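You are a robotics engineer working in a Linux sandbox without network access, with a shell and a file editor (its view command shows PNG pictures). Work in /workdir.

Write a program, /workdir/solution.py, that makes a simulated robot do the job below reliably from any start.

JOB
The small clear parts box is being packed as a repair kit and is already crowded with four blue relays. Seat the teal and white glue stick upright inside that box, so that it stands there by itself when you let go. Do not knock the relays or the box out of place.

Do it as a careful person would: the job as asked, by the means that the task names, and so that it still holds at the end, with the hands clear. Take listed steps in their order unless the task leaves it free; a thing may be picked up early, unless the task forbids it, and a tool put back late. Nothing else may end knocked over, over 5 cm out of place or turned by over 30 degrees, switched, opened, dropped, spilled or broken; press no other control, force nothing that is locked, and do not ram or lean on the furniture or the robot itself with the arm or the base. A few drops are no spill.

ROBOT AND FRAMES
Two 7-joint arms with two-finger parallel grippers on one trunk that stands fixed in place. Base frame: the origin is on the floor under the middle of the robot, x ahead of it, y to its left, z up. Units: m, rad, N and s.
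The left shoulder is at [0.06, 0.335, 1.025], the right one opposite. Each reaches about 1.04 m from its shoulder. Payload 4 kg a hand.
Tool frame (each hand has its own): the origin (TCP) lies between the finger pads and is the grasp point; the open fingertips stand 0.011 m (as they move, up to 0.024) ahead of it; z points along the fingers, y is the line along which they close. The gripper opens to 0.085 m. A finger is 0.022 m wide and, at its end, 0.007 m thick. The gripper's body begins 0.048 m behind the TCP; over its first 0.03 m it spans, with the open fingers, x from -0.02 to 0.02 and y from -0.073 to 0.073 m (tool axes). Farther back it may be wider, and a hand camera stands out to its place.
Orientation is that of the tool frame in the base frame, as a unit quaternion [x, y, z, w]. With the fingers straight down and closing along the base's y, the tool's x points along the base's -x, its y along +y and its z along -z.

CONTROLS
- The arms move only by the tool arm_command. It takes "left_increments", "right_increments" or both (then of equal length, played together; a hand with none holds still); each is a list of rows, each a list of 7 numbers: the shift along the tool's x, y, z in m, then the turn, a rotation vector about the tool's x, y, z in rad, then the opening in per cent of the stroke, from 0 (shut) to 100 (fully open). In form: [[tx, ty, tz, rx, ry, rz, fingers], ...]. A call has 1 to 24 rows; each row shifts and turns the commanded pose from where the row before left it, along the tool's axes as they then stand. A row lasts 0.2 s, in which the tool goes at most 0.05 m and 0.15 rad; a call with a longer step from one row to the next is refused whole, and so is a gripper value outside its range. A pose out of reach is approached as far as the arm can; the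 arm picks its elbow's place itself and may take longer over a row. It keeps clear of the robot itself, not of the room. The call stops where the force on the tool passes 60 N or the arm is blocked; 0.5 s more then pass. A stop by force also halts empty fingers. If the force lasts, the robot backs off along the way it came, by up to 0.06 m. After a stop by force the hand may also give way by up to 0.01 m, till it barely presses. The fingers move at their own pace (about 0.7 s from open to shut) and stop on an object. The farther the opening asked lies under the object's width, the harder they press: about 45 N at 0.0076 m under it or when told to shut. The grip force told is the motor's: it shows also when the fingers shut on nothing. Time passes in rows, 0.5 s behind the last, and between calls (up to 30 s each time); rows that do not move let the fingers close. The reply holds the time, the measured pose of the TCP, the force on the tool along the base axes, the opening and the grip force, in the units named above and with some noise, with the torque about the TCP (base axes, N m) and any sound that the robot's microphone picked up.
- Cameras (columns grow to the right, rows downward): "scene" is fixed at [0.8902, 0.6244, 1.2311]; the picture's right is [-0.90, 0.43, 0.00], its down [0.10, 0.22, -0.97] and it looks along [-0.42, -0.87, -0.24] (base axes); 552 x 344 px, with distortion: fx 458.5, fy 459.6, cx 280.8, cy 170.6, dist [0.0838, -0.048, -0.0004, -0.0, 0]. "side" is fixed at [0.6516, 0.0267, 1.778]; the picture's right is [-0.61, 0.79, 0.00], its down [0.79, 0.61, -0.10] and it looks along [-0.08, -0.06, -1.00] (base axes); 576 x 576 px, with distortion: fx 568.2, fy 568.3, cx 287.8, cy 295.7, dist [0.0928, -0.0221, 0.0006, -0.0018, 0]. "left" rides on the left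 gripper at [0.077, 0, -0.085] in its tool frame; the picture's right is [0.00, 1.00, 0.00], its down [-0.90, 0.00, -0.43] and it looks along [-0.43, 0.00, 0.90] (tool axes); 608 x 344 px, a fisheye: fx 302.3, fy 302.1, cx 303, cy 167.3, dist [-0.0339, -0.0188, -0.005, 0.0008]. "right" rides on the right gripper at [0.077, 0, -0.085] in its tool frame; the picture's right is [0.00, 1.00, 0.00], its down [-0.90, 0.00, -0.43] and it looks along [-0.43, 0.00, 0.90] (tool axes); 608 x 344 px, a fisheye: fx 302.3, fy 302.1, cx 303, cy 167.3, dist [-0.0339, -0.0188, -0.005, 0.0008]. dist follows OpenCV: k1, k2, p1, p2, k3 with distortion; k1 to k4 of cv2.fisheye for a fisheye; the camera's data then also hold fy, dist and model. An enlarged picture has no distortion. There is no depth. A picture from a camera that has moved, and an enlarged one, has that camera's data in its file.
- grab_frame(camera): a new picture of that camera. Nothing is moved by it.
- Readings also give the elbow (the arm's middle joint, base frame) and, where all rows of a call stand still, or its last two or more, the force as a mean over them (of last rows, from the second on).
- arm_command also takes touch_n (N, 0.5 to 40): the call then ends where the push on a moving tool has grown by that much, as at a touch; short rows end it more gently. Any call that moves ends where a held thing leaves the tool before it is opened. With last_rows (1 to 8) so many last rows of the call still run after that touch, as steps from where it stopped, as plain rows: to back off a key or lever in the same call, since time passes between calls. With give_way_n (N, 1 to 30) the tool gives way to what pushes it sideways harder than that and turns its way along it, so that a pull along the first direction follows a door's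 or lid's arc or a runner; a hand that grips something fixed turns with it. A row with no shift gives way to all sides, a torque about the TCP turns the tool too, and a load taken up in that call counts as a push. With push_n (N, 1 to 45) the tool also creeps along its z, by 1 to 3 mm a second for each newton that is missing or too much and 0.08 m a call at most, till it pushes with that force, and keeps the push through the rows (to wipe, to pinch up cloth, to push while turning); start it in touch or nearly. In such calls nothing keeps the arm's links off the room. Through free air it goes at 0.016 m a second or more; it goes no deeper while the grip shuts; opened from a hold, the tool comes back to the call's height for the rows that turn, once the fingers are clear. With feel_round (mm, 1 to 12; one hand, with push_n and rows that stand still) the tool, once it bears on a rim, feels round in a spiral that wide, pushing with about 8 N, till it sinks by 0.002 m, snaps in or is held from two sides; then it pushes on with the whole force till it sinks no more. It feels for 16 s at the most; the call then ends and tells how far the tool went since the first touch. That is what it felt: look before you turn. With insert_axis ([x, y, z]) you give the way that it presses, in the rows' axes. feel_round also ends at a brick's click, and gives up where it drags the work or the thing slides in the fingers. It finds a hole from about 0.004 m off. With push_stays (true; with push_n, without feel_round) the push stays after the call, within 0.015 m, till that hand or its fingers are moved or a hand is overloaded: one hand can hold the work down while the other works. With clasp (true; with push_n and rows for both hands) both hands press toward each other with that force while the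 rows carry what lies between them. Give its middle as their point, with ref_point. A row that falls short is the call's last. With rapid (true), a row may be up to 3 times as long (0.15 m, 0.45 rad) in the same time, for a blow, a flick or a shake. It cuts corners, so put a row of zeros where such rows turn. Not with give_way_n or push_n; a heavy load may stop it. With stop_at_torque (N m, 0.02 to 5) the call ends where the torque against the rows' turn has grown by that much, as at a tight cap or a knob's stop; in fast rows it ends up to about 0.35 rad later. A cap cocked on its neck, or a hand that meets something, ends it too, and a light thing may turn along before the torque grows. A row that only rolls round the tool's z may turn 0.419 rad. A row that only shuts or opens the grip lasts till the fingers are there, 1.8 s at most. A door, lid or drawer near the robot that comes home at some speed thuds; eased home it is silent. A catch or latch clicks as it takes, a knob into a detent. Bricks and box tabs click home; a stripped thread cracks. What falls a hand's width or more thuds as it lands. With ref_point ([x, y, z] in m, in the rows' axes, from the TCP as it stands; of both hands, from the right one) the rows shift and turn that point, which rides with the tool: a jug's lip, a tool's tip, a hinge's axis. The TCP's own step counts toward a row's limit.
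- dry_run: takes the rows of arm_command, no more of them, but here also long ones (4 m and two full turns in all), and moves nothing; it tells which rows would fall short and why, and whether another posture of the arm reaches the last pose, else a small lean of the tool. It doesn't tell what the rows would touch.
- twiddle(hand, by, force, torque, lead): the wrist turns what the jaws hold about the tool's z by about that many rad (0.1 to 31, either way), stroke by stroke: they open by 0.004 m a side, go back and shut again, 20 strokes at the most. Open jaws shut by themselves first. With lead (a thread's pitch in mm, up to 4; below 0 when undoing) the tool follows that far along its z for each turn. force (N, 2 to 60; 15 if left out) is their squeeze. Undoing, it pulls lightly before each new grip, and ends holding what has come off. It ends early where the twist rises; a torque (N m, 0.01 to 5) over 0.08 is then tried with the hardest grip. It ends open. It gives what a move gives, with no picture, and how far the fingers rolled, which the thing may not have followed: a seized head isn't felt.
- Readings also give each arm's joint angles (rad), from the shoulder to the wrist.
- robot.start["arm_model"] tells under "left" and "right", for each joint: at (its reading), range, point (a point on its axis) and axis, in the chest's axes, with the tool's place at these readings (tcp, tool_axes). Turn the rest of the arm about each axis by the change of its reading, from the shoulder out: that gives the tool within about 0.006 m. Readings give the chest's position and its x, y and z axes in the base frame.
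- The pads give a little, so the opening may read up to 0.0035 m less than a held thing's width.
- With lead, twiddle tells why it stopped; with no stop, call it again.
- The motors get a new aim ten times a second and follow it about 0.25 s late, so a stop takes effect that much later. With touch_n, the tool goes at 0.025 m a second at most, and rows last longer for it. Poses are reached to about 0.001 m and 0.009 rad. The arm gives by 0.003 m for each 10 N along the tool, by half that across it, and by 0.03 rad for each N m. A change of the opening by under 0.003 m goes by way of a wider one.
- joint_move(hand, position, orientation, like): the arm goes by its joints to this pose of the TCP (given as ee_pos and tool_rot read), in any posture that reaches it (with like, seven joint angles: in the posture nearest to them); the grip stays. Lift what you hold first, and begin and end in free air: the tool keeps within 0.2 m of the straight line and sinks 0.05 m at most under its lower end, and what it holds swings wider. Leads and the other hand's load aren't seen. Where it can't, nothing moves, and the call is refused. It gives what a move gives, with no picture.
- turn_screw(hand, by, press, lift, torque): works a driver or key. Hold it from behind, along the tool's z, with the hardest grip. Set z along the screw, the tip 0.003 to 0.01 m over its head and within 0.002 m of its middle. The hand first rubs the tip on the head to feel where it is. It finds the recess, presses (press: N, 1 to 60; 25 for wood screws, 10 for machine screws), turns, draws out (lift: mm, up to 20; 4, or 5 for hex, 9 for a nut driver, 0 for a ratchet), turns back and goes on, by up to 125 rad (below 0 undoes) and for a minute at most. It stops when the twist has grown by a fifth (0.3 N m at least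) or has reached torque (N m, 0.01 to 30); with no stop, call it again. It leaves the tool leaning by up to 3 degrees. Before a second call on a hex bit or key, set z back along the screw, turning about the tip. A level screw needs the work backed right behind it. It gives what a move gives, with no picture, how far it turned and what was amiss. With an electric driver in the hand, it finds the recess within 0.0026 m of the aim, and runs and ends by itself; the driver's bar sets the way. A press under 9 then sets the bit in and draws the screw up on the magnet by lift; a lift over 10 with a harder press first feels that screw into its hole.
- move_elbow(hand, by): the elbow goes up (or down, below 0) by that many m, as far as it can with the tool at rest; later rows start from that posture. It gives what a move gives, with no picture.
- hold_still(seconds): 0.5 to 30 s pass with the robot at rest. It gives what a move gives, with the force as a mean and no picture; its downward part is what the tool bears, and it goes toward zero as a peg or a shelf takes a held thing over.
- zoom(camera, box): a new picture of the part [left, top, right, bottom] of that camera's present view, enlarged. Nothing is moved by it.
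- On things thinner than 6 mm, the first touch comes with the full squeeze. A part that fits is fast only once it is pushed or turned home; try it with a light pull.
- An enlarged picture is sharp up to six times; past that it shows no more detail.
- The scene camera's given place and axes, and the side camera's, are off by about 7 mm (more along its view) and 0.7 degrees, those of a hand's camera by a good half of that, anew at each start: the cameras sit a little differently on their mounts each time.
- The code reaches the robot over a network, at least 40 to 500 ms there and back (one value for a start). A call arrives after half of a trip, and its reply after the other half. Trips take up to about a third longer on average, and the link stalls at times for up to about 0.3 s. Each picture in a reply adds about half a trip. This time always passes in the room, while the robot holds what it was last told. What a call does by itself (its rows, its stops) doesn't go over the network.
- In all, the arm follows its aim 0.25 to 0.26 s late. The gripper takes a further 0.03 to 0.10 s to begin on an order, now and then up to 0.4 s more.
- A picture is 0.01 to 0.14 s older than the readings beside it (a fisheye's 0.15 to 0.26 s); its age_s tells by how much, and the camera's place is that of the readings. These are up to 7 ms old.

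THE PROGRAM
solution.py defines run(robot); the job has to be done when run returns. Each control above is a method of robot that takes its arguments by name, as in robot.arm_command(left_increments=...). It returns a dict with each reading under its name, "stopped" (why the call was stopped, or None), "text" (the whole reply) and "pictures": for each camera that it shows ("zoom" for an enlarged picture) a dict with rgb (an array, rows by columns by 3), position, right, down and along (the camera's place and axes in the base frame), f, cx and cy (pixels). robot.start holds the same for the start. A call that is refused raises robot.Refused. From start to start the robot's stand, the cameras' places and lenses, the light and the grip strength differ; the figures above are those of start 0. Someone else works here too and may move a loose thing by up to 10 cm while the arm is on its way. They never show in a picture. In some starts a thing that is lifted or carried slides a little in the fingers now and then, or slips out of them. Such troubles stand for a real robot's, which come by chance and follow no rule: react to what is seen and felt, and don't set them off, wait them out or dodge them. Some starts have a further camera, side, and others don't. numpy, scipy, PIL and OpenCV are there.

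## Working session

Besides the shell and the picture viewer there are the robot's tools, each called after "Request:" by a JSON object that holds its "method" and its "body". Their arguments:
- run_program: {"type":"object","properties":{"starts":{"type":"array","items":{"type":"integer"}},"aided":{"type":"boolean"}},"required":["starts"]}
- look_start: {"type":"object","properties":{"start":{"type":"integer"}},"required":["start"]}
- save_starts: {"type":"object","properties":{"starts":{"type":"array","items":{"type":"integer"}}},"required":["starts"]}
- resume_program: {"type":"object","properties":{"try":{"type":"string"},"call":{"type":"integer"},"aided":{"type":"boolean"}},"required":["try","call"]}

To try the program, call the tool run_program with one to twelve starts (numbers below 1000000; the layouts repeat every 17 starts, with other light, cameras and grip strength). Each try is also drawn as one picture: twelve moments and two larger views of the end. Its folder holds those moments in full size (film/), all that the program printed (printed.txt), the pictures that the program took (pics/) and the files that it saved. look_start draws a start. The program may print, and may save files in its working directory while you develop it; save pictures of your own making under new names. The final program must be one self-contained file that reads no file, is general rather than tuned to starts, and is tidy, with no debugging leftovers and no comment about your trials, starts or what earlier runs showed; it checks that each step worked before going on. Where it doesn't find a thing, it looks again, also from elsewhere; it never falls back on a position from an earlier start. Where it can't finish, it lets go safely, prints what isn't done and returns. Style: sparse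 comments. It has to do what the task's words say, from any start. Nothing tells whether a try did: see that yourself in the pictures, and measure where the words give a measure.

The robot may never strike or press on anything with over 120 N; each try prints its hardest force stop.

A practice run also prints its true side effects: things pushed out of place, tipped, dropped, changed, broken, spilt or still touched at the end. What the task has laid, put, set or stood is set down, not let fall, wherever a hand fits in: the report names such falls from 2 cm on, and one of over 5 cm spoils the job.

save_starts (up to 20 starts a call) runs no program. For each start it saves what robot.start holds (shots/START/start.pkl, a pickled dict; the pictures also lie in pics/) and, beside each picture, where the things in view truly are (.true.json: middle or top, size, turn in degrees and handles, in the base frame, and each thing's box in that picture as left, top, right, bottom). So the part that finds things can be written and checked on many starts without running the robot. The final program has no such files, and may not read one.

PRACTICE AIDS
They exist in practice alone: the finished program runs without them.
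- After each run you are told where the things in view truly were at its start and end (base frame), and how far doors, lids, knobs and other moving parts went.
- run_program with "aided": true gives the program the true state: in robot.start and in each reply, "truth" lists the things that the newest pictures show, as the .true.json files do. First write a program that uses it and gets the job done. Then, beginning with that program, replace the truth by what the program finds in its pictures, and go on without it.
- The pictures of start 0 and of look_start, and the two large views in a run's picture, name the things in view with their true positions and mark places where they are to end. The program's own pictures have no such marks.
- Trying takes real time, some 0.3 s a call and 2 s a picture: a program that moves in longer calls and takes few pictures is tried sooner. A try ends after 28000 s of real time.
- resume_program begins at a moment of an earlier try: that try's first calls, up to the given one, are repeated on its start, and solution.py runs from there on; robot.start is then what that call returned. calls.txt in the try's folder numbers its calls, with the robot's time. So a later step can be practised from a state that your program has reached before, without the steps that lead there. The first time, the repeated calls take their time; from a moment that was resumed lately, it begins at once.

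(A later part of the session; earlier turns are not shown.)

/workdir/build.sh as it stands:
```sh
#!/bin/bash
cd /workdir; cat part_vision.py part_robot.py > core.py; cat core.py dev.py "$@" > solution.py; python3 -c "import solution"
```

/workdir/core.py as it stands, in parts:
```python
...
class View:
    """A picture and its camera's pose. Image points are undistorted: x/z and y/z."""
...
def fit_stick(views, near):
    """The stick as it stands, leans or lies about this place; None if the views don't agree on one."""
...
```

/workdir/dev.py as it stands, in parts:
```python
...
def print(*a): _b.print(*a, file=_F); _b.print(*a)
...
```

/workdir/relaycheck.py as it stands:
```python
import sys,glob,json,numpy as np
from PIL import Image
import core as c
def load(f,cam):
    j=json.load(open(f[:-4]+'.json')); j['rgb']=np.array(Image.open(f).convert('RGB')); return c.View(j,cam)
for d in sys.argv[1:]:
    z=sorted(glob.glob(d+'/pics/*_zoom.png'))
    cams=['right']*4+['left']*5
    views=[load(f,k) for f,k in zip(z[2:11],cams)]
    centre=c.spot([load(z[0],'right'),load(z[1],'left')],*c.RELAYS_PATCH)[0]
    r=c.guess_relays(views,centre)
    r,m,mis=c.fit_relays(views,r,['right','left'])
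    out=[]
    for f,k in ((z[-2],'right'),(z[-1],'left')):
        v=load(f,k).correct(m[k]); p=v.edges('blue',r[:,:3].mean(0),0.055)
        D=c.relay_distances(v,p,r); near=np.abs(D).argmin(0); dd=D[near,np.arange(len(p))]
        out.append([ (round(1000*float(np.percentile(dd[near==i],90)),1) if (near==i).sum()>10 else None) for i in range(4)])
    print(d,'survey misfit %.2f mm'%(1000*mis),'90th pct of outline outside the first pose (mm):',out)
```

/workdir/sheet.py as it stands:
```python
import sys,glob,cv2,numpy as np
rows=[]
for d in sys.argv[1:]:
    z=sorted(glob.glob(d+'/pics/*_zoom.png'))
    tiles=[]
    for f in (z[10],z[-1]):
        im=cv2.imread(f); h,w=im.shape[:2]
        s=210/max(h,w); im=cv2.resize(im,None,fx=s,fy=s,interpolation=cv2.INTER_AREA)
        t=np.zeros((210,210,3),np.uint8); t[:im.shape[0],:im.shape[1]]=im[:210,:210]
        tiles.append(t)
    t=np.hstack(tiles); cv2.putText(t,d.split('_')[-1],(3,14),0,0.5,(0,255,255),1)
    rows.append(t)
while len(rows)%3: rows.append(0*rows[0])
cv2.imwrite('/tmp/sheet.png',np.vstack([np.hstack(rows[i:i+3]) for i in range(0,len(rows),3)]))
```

Request:
{"method": "resume_program", "body": {"try": "018_start90127", "call": 72, "aided": true}}

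```text
start 90127: the program ran to its end; ended at 103 s after 0 calls; force stops 0; side effects: glue stick is still touched; picture: runs/020_start90127/film.png
truly, at the start (base frame, m): glue stick middle [0.75, 0.02, 0.908], turned -90.0 degrees; clear parts box middle [0.87, -0.005, 0.885], turned -70.0 degrees
truly, at the end (base frame, m): glue stick middle [0.749, 0.021, 0.984], turned -90.0 degrees; clear parts box middle [0.87, -0.005, 0.885], turned -70.0 degrees; blue relay middle [0.846, 0.002, 0.869], turned -90.0 degrees; blue relay middle [0.856, -0.026, 0.869], turned -53.0 degrees; blue relay middle [0.883, 0.015, 0.869], turned -16.0 degrees; blue relay middle [0.893, -0.013, 0.869], turned 21.0 degrees; backtick key middle [0.864, -0.184, 0.876], slid to -0.0 (shut 0.0, open 0.001); fn key middle [0.8, -0.211, 0.876], slid to -0.0 (shut 0.0, open 0.001); tab key middle [0.85, -0.195, 0.876], slid to -0.0 (shut 0.0, open 0.001); caps key middle [0.835, -0.204, 0.876], slid to -0.0 (shut 0.0, open 0.001); esc key middle [0.882, -0.181, 0.876], slid to -0.0 (shut 0.0, open 0.001); left shift key middle [0.821, -0.215, 0.876], slid to -0.0 (shut 0.0, open 0.001); 1 key middle [0.871, -0.201, 0.876], slid to -0.0 (shut 0.0, open 0.001); left ctrl key middle [0.807, -0.229, 0.876], slid to -0.0 (shut 0.0, open 0.001); neighbour's breadboard middle [0.983, 0.125, 0.871], turned -80.0 degrees; q key middle [0.859, -0.217, 0.876], slid to -0.0 (shut 0.0, open 0.001)
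truly, parts that move: backtick key slides from 0 (shut) to 1 (open) mm: -0 at the start, -0 to -0 on the way, -0 at the end; fn key slides from 0 (shut) to 1 (open) mm: -0 at the start, -0 to -0 on the way, -0 at the end; tab key slides from 0 (shut) to 1 (open) mm: -0 at the start, -0 to -0 on the way, -0 at the end; caps key slides from 0 (shut) to 1 (open) mm: -0 at the start, -0 to -0 on the way, -0 at the end; esc key slides from 0 (shut) to 1 (open) mm: -0 at the start, -0 to -0 on the way, -0 at the end; left shift key slides from 0 (shut) to 1 (open) mm: -0 at the start, -0 to -0 on the way, -0 at the end; 1 key slides from 0 (shut) to 1 (open) mm: -0 at the start, -0 to -0 on the way, -0 at the end; left ctrl key slides from 0 (shut) to 1 (open) mm: -0 at the start, -0 to -0 on the way, -0 at the end
['right_ee_pos: [0.7478, 0.0216, 1.0154]', 'right_grip_width: 0.0244', 'right_finger_force: 27.7'] None
```

```bash
cd /workdir && cp final_v3.py solution.py && cmp solution.py runs/018_start90127/solution.py && echo restored
```

```text
restored
```

View /tmp/sheet.png

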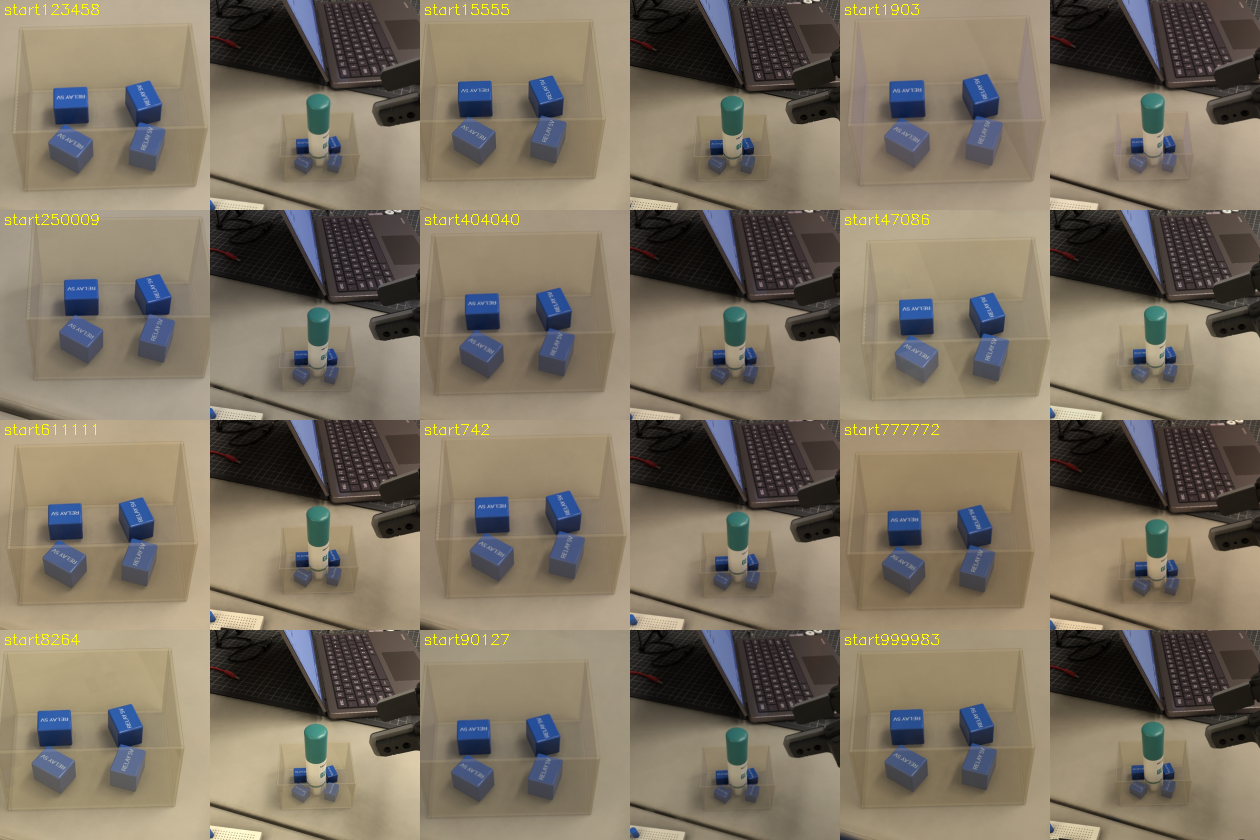

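```bash
cd /workdir && cat > solution.py <<'EOF'
def run(robot):
    print([l for l in robot.start["text"].splitlines() if any(k in l for k in ("time", "right_ee_pos", "right_grip", "right_finger", "stop", "heard", "left the", "sound"))], robot.start.get("stopped"))
EOF
```

```text
(no output)
```

Request:
{"method": "resume_program", "body": {"try": "018_start90127", "call": 73, "aided": true}}

```text
start 90127: the program ran to its end; ended at 105 s after 0 calls; force stops 0; side effects: glue stick is still touched; picture: runs/021_start90127/film.png
truly, at the start (base frame, m): glue stick middle [0.75, 0.02, 0.908], turned -90.0 degrees; clear parts box middle [0.87, -0.005, 0.885], turned -70.0 degrees
truly, at the end (base frame, m): glue stick middle [0.749, 0.021, 0.984], turned -90.0 degrees; clear parts box middle [0.87, -0.005, 0.885], turned -70.0 degrees; blue relay middle [0.846, 0.002, 0.869], turned -90.0 degrees; blue relay middle [0.856, -0.026, 0.869], turned -53.0 degrees; blue relay middle [0.883, 0.015, 0.869], turned -16.0 degrees; blue relay middle [0.893, -0.013, 0.869], turned 21.0 degrees; backtick key middle [0.864, -0.184, 0.876], slid to -0.0 (shut 0.0, open 0.001); fn key middle [0.8, -0.211, 0.876], slid to -0.0 (shut 0.0, open 0.001); tab key middle [0.85, -0.195, 0.876], slid to -0.0 (shut 0.0, open 0.001); caps key middle [0.835, -0.204, 0.876], slid to -0.0 (shut 0.0, open 0.001); esc key middle [0.882, -0.181, 0.876], slid to -0.0 (shut 0.0, open 0.001); left shift key middle [0.821, -0.215, 0.876], slid to -0.0 (shut 0.0, open 0.001); 1 key middle [0.871, -0.201, 0.876], slid to -0.0 (shut 0.0, open 0.001); left ctrl key middle [0.807, -0.229, 0.876], slid to -0.0 (shut 0.0, open 0.001); q key middle [0.859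, -0.217, 0.876], slid to -0.0 (shut 0.0, open 0.001); neighbour's breadboard middle [0.983, 0.125, 0.871], turned -80.0 degrees
truly, parts that move: backtick key slides from 0 (shut) to 1 (open) mm: -0 at the start, -0 to -0 on the way, -0 at the end; fn key slides from 0 (shut) to 1 (open) mm: -0 at the start, -0 to -0 on the way, -0 at the end; tab key slides from 0 (shut) to 1 (open) mm: -0 at the start, -0 to -0 on the way, -0 at the end; caps key slides from 0 (shut) to 1 (open) mm: -0 at the start, -0 to -0 on the way, -0 at the end; esc key slides from 0 (shut) to 1 (open) mm: -0 at the start, -0 to -0 on the way, -0 at the end; left shift key slides from 0 (shut) to 1 (open) mm: -0 at the start, -0 to -0 on the way, -0 at the end; 1 key slides from 0 (shut) to 1 (open) mm: -0 at the start, -0 to -0 on the way, -0 at the end; left ctrl key slides from 0 (shut) to 1 (open) mm: -0 at the start, -0 to -0 on the way, -0 at the end
['time: 104.5', 'right_ee_pos: [0.748, 0.021, 1.0162]', 'right_grip_width: 0.0245', 'right_finger_force: 27.7'] None
```

```bash
cd /workdir && cp final_v3.py solution.py && cmp solution.py runs/018_start90127/solution.py && echo restored
python3 - <<'EOF'
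import json,glob,numpy as np
from PIL import Image
import core as c
d='runs/018_start90127/pics/'
def load(f,cam):
    j=json.load(open(d+f+'.json')); j['rgb']=np.array(Image.open(d+f+'.png').convert('RGB')); return c.View(j,cam)
for a,b in (('067_zoom','068_zoom'),('113_zoom','114_zoom'),('168_zoom','169_zoom')):
    s=c.fit_stick([load(a,'right'),load(b,'left')],np.array([0.75,0.02,0.94]))
    print(a, None if s is None else (s.cap.round(4), round(s.tilt,3)))
ims=[Image.open(d+f+'.png').convert('RGB').resize((400,400)) for f in ('067_zoom','113_zoom','068_zoom','114_zoom')]
o=Image.new('RGB',(1600,400))
for i,m in enumerate(ims): o.paste(m,(400*i,0))
o.save('/tmp/slip.png')
EOF
```

```text
restored
067_zoom (array([0.7527, 0.0217, 0.93  ]), np.float64(0.062))
113_zoom (array([0.7507, 0.0225, 0.9298]), np.float64(0.054))
168_zoom (array([0.7505, 0.0226, 0.9301]), np.float64(0.063))
```

View /tmp/slip.png

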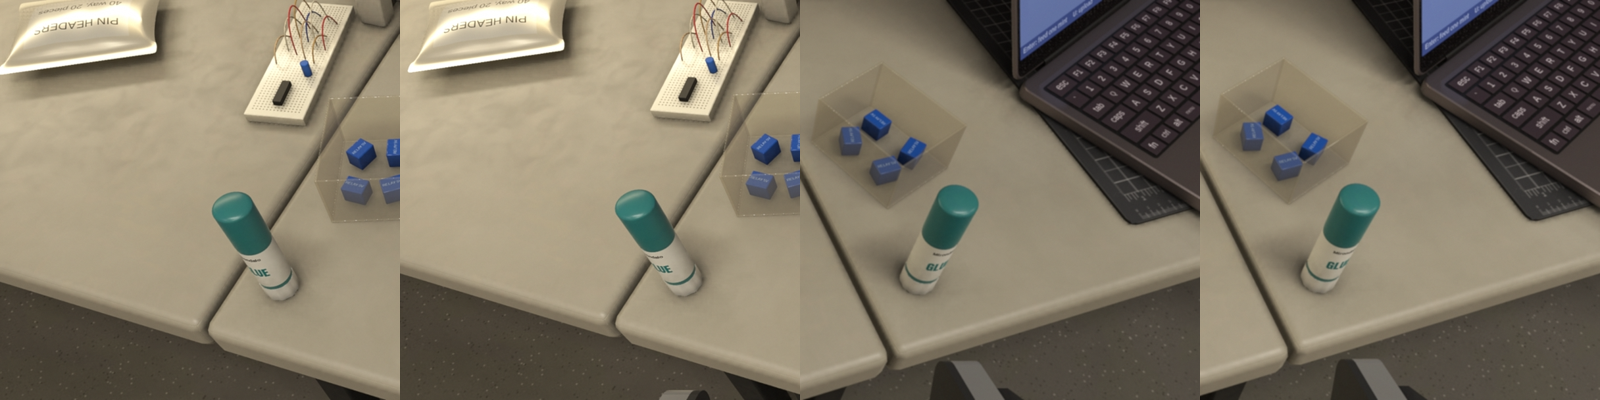

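```bash
cd /workdir && ./build.sh && cmp core.py final_v3.py && wc -l solution.py core.py
```

```text
  845 solution.py
  794 core.py
 1639 total
```

Request:
{"method": "run_program", "body": {"starts": [90127], "aided": true}}

```text
start 90127: the program ran to its end; ended at 153 s after 101 calls; force stops 0; side effects: none; picture: runs/022_start90127/film.png
truly, at the start (base frame, m): glue stick middle [0.75, 0.02, 0.908], turned -90.0 degrees; clear parts box middle [0.87, -0.005, 0.885], turned -70.0 degrees
truly, at the end (base frame, m): glue stick middle [0.869, -0.004, 0.91], turned -95.0 degrees; clear parts box middle [0.869, -0.005, 0.885], turned -70.0 degrees; fn key middle [0.8, -0.211, 0.876], slid to -0.0 (shut 0.0, open 0.001); left ctrl key middle [0.807, -0.229, 0.876], slid to -0.0 (shut 0.0, open 0.001); left alt key middle [0.815, -0.246, 0.876], slid to -0.0 (shut 0.0, open 0.001); left shift key middle [0.821, -0.215, 0.876], slid to -0.0 (shut 0.0, open 0.001); menu key middle [0.823, -0.266, 0.876], slid to -0.0 (shut 0.0, open 0.001); z key middle [0.833, -0.244, 0.876], slid to -0.0 (shut 0.0, open 0.001); caps key middle [0.835, -0.204, 0.876], slid to -0.0 (shut 0.0, open 0.001); x key middle [0.84, -0.261, 0.876], slid to -0.0 (shut 0.0, open 0.001); a key middle [0.845, -0.228, 0.876], slid to -0.0 (shut 0.0, open 0.001); tab key middle [0.85, -0.195, 0.876], slid to -0.0 (shut 0.0, open 0.001); s key middle [0.852, -0.245, 0.876], slid to -0.0 (shut 0.0, open 0.001); c key middle [0.848, -0.278, 0.876], slid to -0.0 (shut 0.0, open 0.001); q key middle [0.859, -0.217, 0.876], slid to -0.0 (shut 0.0, open 0.001); d key middle [0.86, -0.263, 0.876], slid to -0.0 (shut 0.0, open 0.001)
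truly, parts that move: fn key slides from 0 (shut) to 1 (open) mm: -0 at the start, -0 to -0 on the way, -0 at the end; left ctrl key slides from 0 (shut) to 1 (open) mm: -0 at the start, -0 to -0 on the way, -0 at the end; left alt key slides from 0 (shut) to 1 (open) mm: -0 at the start, -0 to -0 on the way, -0 at the end; left shift key slides from 0 (shut) to 1 (open) mm: -0 at the start, -0 to -0 on the way, -0 at the end; menu key slides from 0 (shut) to 1 (open) mm: -0 at the start, -0 to -0 on the way, -0 at the end; z key slides from 0 (shut) to 1 (open) mm: -0 at the start, -0 to -0 on the way, -0 at the end; caps key slides from 0 (shut) to 1 (open) mm: -0 at the start, -0 to -0 on the way, -0 at the end; x key slides from 0 (shut) to 1 (open) mm: -0 at the start, -0 to -0 on the way, -0 at the end
The glue stick stands in the box.
```

```bash
cd /workdir && cp final_v3.py solution.py && cmp solution.py runs/018_start90127/solution.py && echo restored; d=$(ls -d runs/*_start90127 | tail -1); echo $d; grep -n -A12 -m1 "PICK" $d/dev.txt | cut -c1-230
```

```text
restored
runs/022_start90127
64:PICK True
65-  72 t=105.7 arm_command right [0.7478, 0.0208, 1.0163] w=0.0244 j=[1.122, 0.82, 0.867, 1.51, -0.78, 0.073, 0.117]  
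66-  74 t=109.7 arm_command left [0.8097, 0.1716, 1.0283] w=0.0854 j=[-0.326, 1.112, -0.654, 0.696, -0.475, 1.168, 1.468]  
67-  76 t=116.7 arm_command right [0.8667, -0.0027, 1.0169] w=0.0244 j=[0.927, 1.068, 1.042, 1.058, -0.824, 0.374, -0.051]  
68-  78 zoom right [('glue ', [0.868, -0.003, 0.985], 1), ('clear', [0.87, -0.005, 0.885], 0)]
69-  79 zoom left [('glue ', [0.868, -0.003, 0.985], 1), ('clear', [0.87, -0.005, 0.885], 0)]
70-FIT_HELD_STICK dtop [-0.  -0.1  0.6] dfoot [-0.5 -0.2  0.6]
71-MEASURE True foot-gap [-0.4  1.1 75.9] tilt 0.004
72-  80 t=122.7 arm_command right [0.8655, -0.0042, 0.9613] w=0.0244 j=[0.915, 1.108, 0.949, 1.124, -0.846, 0.241, -0.012]  
73-  82 zoom right [('glue ', [0.867, -0.004, 0.93], 1), ('clear', [0.87, -0.005, 0.885], 0)]
74-  83 zoom left [('glue ', [0.867, -0.004, 0.93], 1), ('clear', [0.87, -0.005, 0.885], 0)]
75-FIT_HELD_STICK dtop [ 0.2  0.1 -0.1] dfoot [ 0.   0.1 -0.1]
76-MEASURE True foot-gap [-1.5 -0.4 20.8] tilt 0.005
```

Request:
{"method": "run_program", "body": {"starts": [51,52,53]}}

```text
start 51: the program ran to its end; ended at 134 s after 98 calls; force stops 0; side effects: none; picture: runs/023_start51/film.png
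truly, at the start (base frame, m): glue stick middle [0.65, 0.02, 0.908], turned -90.0 degrees; clear parts box middle [0.77, -0.005, 0.885], turned -70.0 degrees; blue relay middle [0.746, 0.002, 0.869], turned -90.0 degrees
truly, at the end (base frame, m): glue stick middle [0.769, -0.004, 0.91], turned -96.0 degrees; clear parts box middle [0.769, -0.005, 0.885], turned -70.0 degrees; fn key middle [0.7, -0.211, 0.876], slid to -0.0 (shut 0.0, open 0.001); left ctrl key middle [0.707, -0.229, 0.876], slid to -0.0 (shut 0.0, open 0.001); left alt key middle [0.715, -0.246, 0.876], slid to -0.0 (shut 0.0, open 0.001); left shift key middle [0.721, -0.215, 0.876], slid to -0.0 (shut 0.0, open 0.001); menu key middle [0.723, -0.266, 0.876], slid to -0.0 (shut 0.0, open 0.001); z key middle [0.733, -0.244, 0.876], slid to -0.0 (shut 0.0, open 0.001); caps key middle [0.735, -0.204, 0.876], slid to -0.0 (shut 0.0, open 0.001); a key middle [0.745, -0.228, 0.876], slid to -0.0 (shut 0.0, open 0.001); x key middle [0.74, -0.261, 0.876], slid to -0.0 (shut 0.0, open 0.001); tab key middle [0.75, -0.195, 0.876], slid to -0.0 (shut 0.0, open 0.001); s key middle [0.752, -0.245, 0.876], slid to -0.0 (shut 0.0, open 0.001); c key middle [0.748, -0.278, 0.876], slid to -0.0 (shut 0.0, open 0.001); q key middle [0.759, -0.217, 0.876], slid to -0.0 (shut 0.0, open 0.001); d key middle [0.76, -0.263, 0.876], slid to -0.0 (shut 0.0, open 0.001)
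truly, parts that move: fn key slides from 0 (shut) to 1 (open) mm: -0 at the start, -0 to -0 on the way, -0 at the end; left ctrl key slides from 0 (shut) to 1 (open) mm: -0 at the start, -0 to -0 on the way, -0 at the end; left alt key slides from 0 (shut) to 1 (open) mm: -0 at the start, -0 to -0 on the way, -0 at the end; left shift key slides from 0 (shut) to 1 (open) mm: -0 at the start, -0 to -0 on the way, -0 at the end; menu key slides from 0 (shut) to 1 (open) mm: -0 at the start, -0 to -0 on the way, -0 at the end; z key slides from 0 (shut) to 1 (open) mm: -0 at the start, -0 to -0 on the way, -0 at the end; caps key slides from 0 (shut) to 1 (open) mm: -0 at the start, -0 to -0 on the way, -0 at the end; a key slides from 0 (shut) to 1 (open) mm: -0 at the start, -0 to -0 on the way, -0 at the end
The glue stick stands in the box.

start 52: the program ran to its end; ended at 165 s after 98 calls; force stops 0; side effects: none; picture: runs/023_start52/film.png
truly, at the start (base frame, m): glue stick middle [0.75, 0.02, 0.908], turned -90.0 degrees; clear parts box middle [0.87, -0.005, 0.885], turned -70.0 degrees
truly, at the end (base frame, m): glue stick middle [0.868, -0.004, 0.91], turned -95.0 degrees; clear parts box middle [0.87, -0.005, 0.885], turned -70.0 degrees; fn key middle [0.8, -0.211, 0.876], slid to -0.0 (shut 0.0, open 0.001); left ctrl key middle [0.807, -0.229, 0.876], slid to -0.0 (shut 0.0, open 0.001); left alt key middle [0.815, -0.246, 0.876], slid to -0.0 (shut 0.0, open 0.001); left shift key middle [0.821, -0.215, 0.876], slid to -0.0 (shut 0.0, open 0.001); menu key middle [0.823, -0.266, 0.876], slid to -0.0 (shut 0.0, open 0.001); z key middle [0.833, -0.244, 0.876], slid to -0.0 (shut 0.0, open 0.001); caps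 key middle [0.835, -0.204, 0.876], slid to -0.0 (shut 0.0, open 0.001); x key middle [0.84, -0.261, 0.876], slid to -0.0 (shut 0.0, open 0.001); a key middle [0.845, -0.228, 0.876], slid to -0.0 (shut 0.0, open 0.001); tab key middle [0.85, -0.195, 0.876], slid to -0.0 (shut 0.0, open 0.001); s key middle [0.852, -0.245, 0.876], slid to -0.0 (shut 0.0, open 0.001); c key middle [0.848, -0.278, 0.876], slid to -0.0 (shut 0.0, open 0.001); q key middle [0.859, -0.217, 0.876], slid to -0.0 (shut 0.0, open 0.001); d key middle [0.86, -0.263, 0.876], slid to -0.0 (shut 0.0, open 0.001)
truly, parts that move: fn key slides from 0 (shut) to 1 (open) mm: -0 at the start, -0 to -0 on the way, -0 at the end; left ctrl key slides from 0 (shut) to 1 (open) mm: -0 at the start, -0 to -0 on the way, -0 at the end; left alt key slides from 0 (shut) to 1 (open) mm: -0 at the start, -0 to -0 on the way, -0 at the end; left shift key slides from 0 (shut) to 1 (open) mm: -0 at the start, -0 to -0 on the way, -0 at the end; menu key slides from 0 (shut) to 1 (open) mm: -0 at the start, -0 to -0 on the way, -0 at the end; z key slides from 0 (shut) to 1 (open) mm: -0 at the start, -0 to -0 on the way, -0 at the end; caps key slides from 0 (shut) to 1 (open) mm: -0 at the start, -0 to -0 on the way, -0 at the end; x key slides from 0 (shut) to 1 (open) mm: -0 at the start, -0 to -0 on the way, -0 at the end
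The glue stick stands in the box.

start 53: the program ran to its end; ended at 137 s after 98 calls; force stops 0; side effects: none; picture: runs/023_start53/film.png
truly, at the start (base frame, m): glue stick middle [0.7, 0.02, 0.908], turned -90.0 degrees; clear parts box middle [0.82, -0.005, 0.885], turned -70.0 degrees; fn key middle [0.75, -0.211, 0.876], slid to -0.0 (shut 0.0, open 0.001)
truly, at the end (base frame, m): glue stick middle [0.818, -0.004, 0.91], turned -99.0 degrees; clear parts box middle [0.82, -0.005, 0.885], turned -70.0 degrees; fn key middle [0.75, -0.211, 0.876], slid to -0.0 (shut 0.0, open 0.001); left ctrl key middle [0.757, -0.229, 0.876], slid to -0.0 (shut 0.0, open 0.001); left alt key middle [0.765, -0.246, 0.876], slid to -0.0 (shut 0.0, open 0.001); left shift key middle [0.771, -0.215, 0.876], slid to -0.0 (shut 0.0, open 0.001); menu key middle [0.773, -0.266, 0.876], slid to -0.0 (shut 0.0, open 0.001); z key middle [0.783, -0.244, 0.876], slid to -0.0 (shut 0.0, open 0.001); caps key middle [0.785, -0.204, 0.876], slid to -0.0 (shut 0.0, open 0.001); x key middle [0.79, -0.261, 0.876], slid to -0.0 (shut 0.0, open 0.001); a key middle [0.795, -0.228, 0.876], slid to -0.0 (shut 0.0, open 0.001); tab key middle [0.8, -0.195, 0.876], slid to -0.0 (shut 0.0, open 0.001); s key middle [0.802, -0.245, 0.876], slid to -0.0 (shut 0.0, open 0.001); c key middle [0.798, -0.278, 0.876], slid to -0.0 (shut 0.0, open 0.001); q key middle [0.809, -0.217, 0.876], slid to -0.0 (shut 0.0, open 0.001); d key middle [0.81, -0.263, 0.876], slid to -0.0 (shut 0.0, open 0.001)
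truly, parts that move: fn key slides from 0 (shut) to 1 (open) mm: -0 at the start, -0 to -0 on the way, -0 at the end; left ctrl key slides from 0 (shut) to 1 (open) mm: -0 at the start, -0 to -0 on the way, -0 at the end; left alt key slides from 0 (shut) to 1 (open) mm: -0 at the start, -0 to -0 on the way, -0 at the end; left shift key slides from 0 (shut) to 1 (open) mm: -0 at the start, -0 to -0 on the way, -0 at the end; menu key slides from 0 (shut) to 1 (open) mm: -0 at the start, -0 to -0 on the way, -0 at the end; z key slides from 0 (shut) to 1 (open) mm: -0 at the start, -0 to -0 on the way, -0 at the end; caps key slides from 0 (shut) to 1 (open) mm: -0 at the start, -0 to -0 on the way, -0 at the end; x key slides from 0 (shut) to 1 (open) mm: -0 at the start, -0 to -0 on the way, -0 at the end
The glue stick stands in the box.
```

```bash
cd /workdir && cmp solution.py runs/018_start90127/solution.py && echo same; grep -nE "open\(|truth|pickle|imread|dev" solution.py; python3 relaycheck.py runs/023_start*; python3 sheet.py runs/023_start*
```

```text
same
runs/023_start51 survey misfit 0.10 mm 90th pct of outline outside the first pose (mm): [[0.6, 0.7, 0.5, -0.6], [0.2, 0.1, 0.1, 0.1]]
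runs/023_start52 survey misfit 0.22 mm 90th pct of outline outside the first pose (mm): [[0.5, 0.6, 0.1, 0.4], [0.3, 0.2, 0.3, 0.0]]
runs/023_start53 survey misfit 0.13 mm 90th pct of outline outside the first pose (mm): [[0.4, 0.3, 0.4, 0.0], [0.3, 0.3, 0.4, 0.4]]
```

View /tmp/sheet.png

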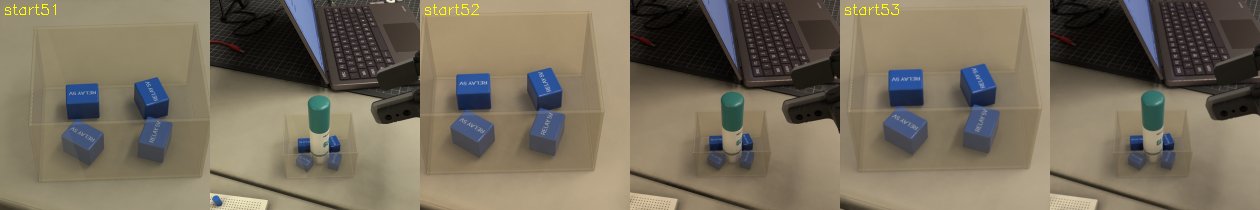

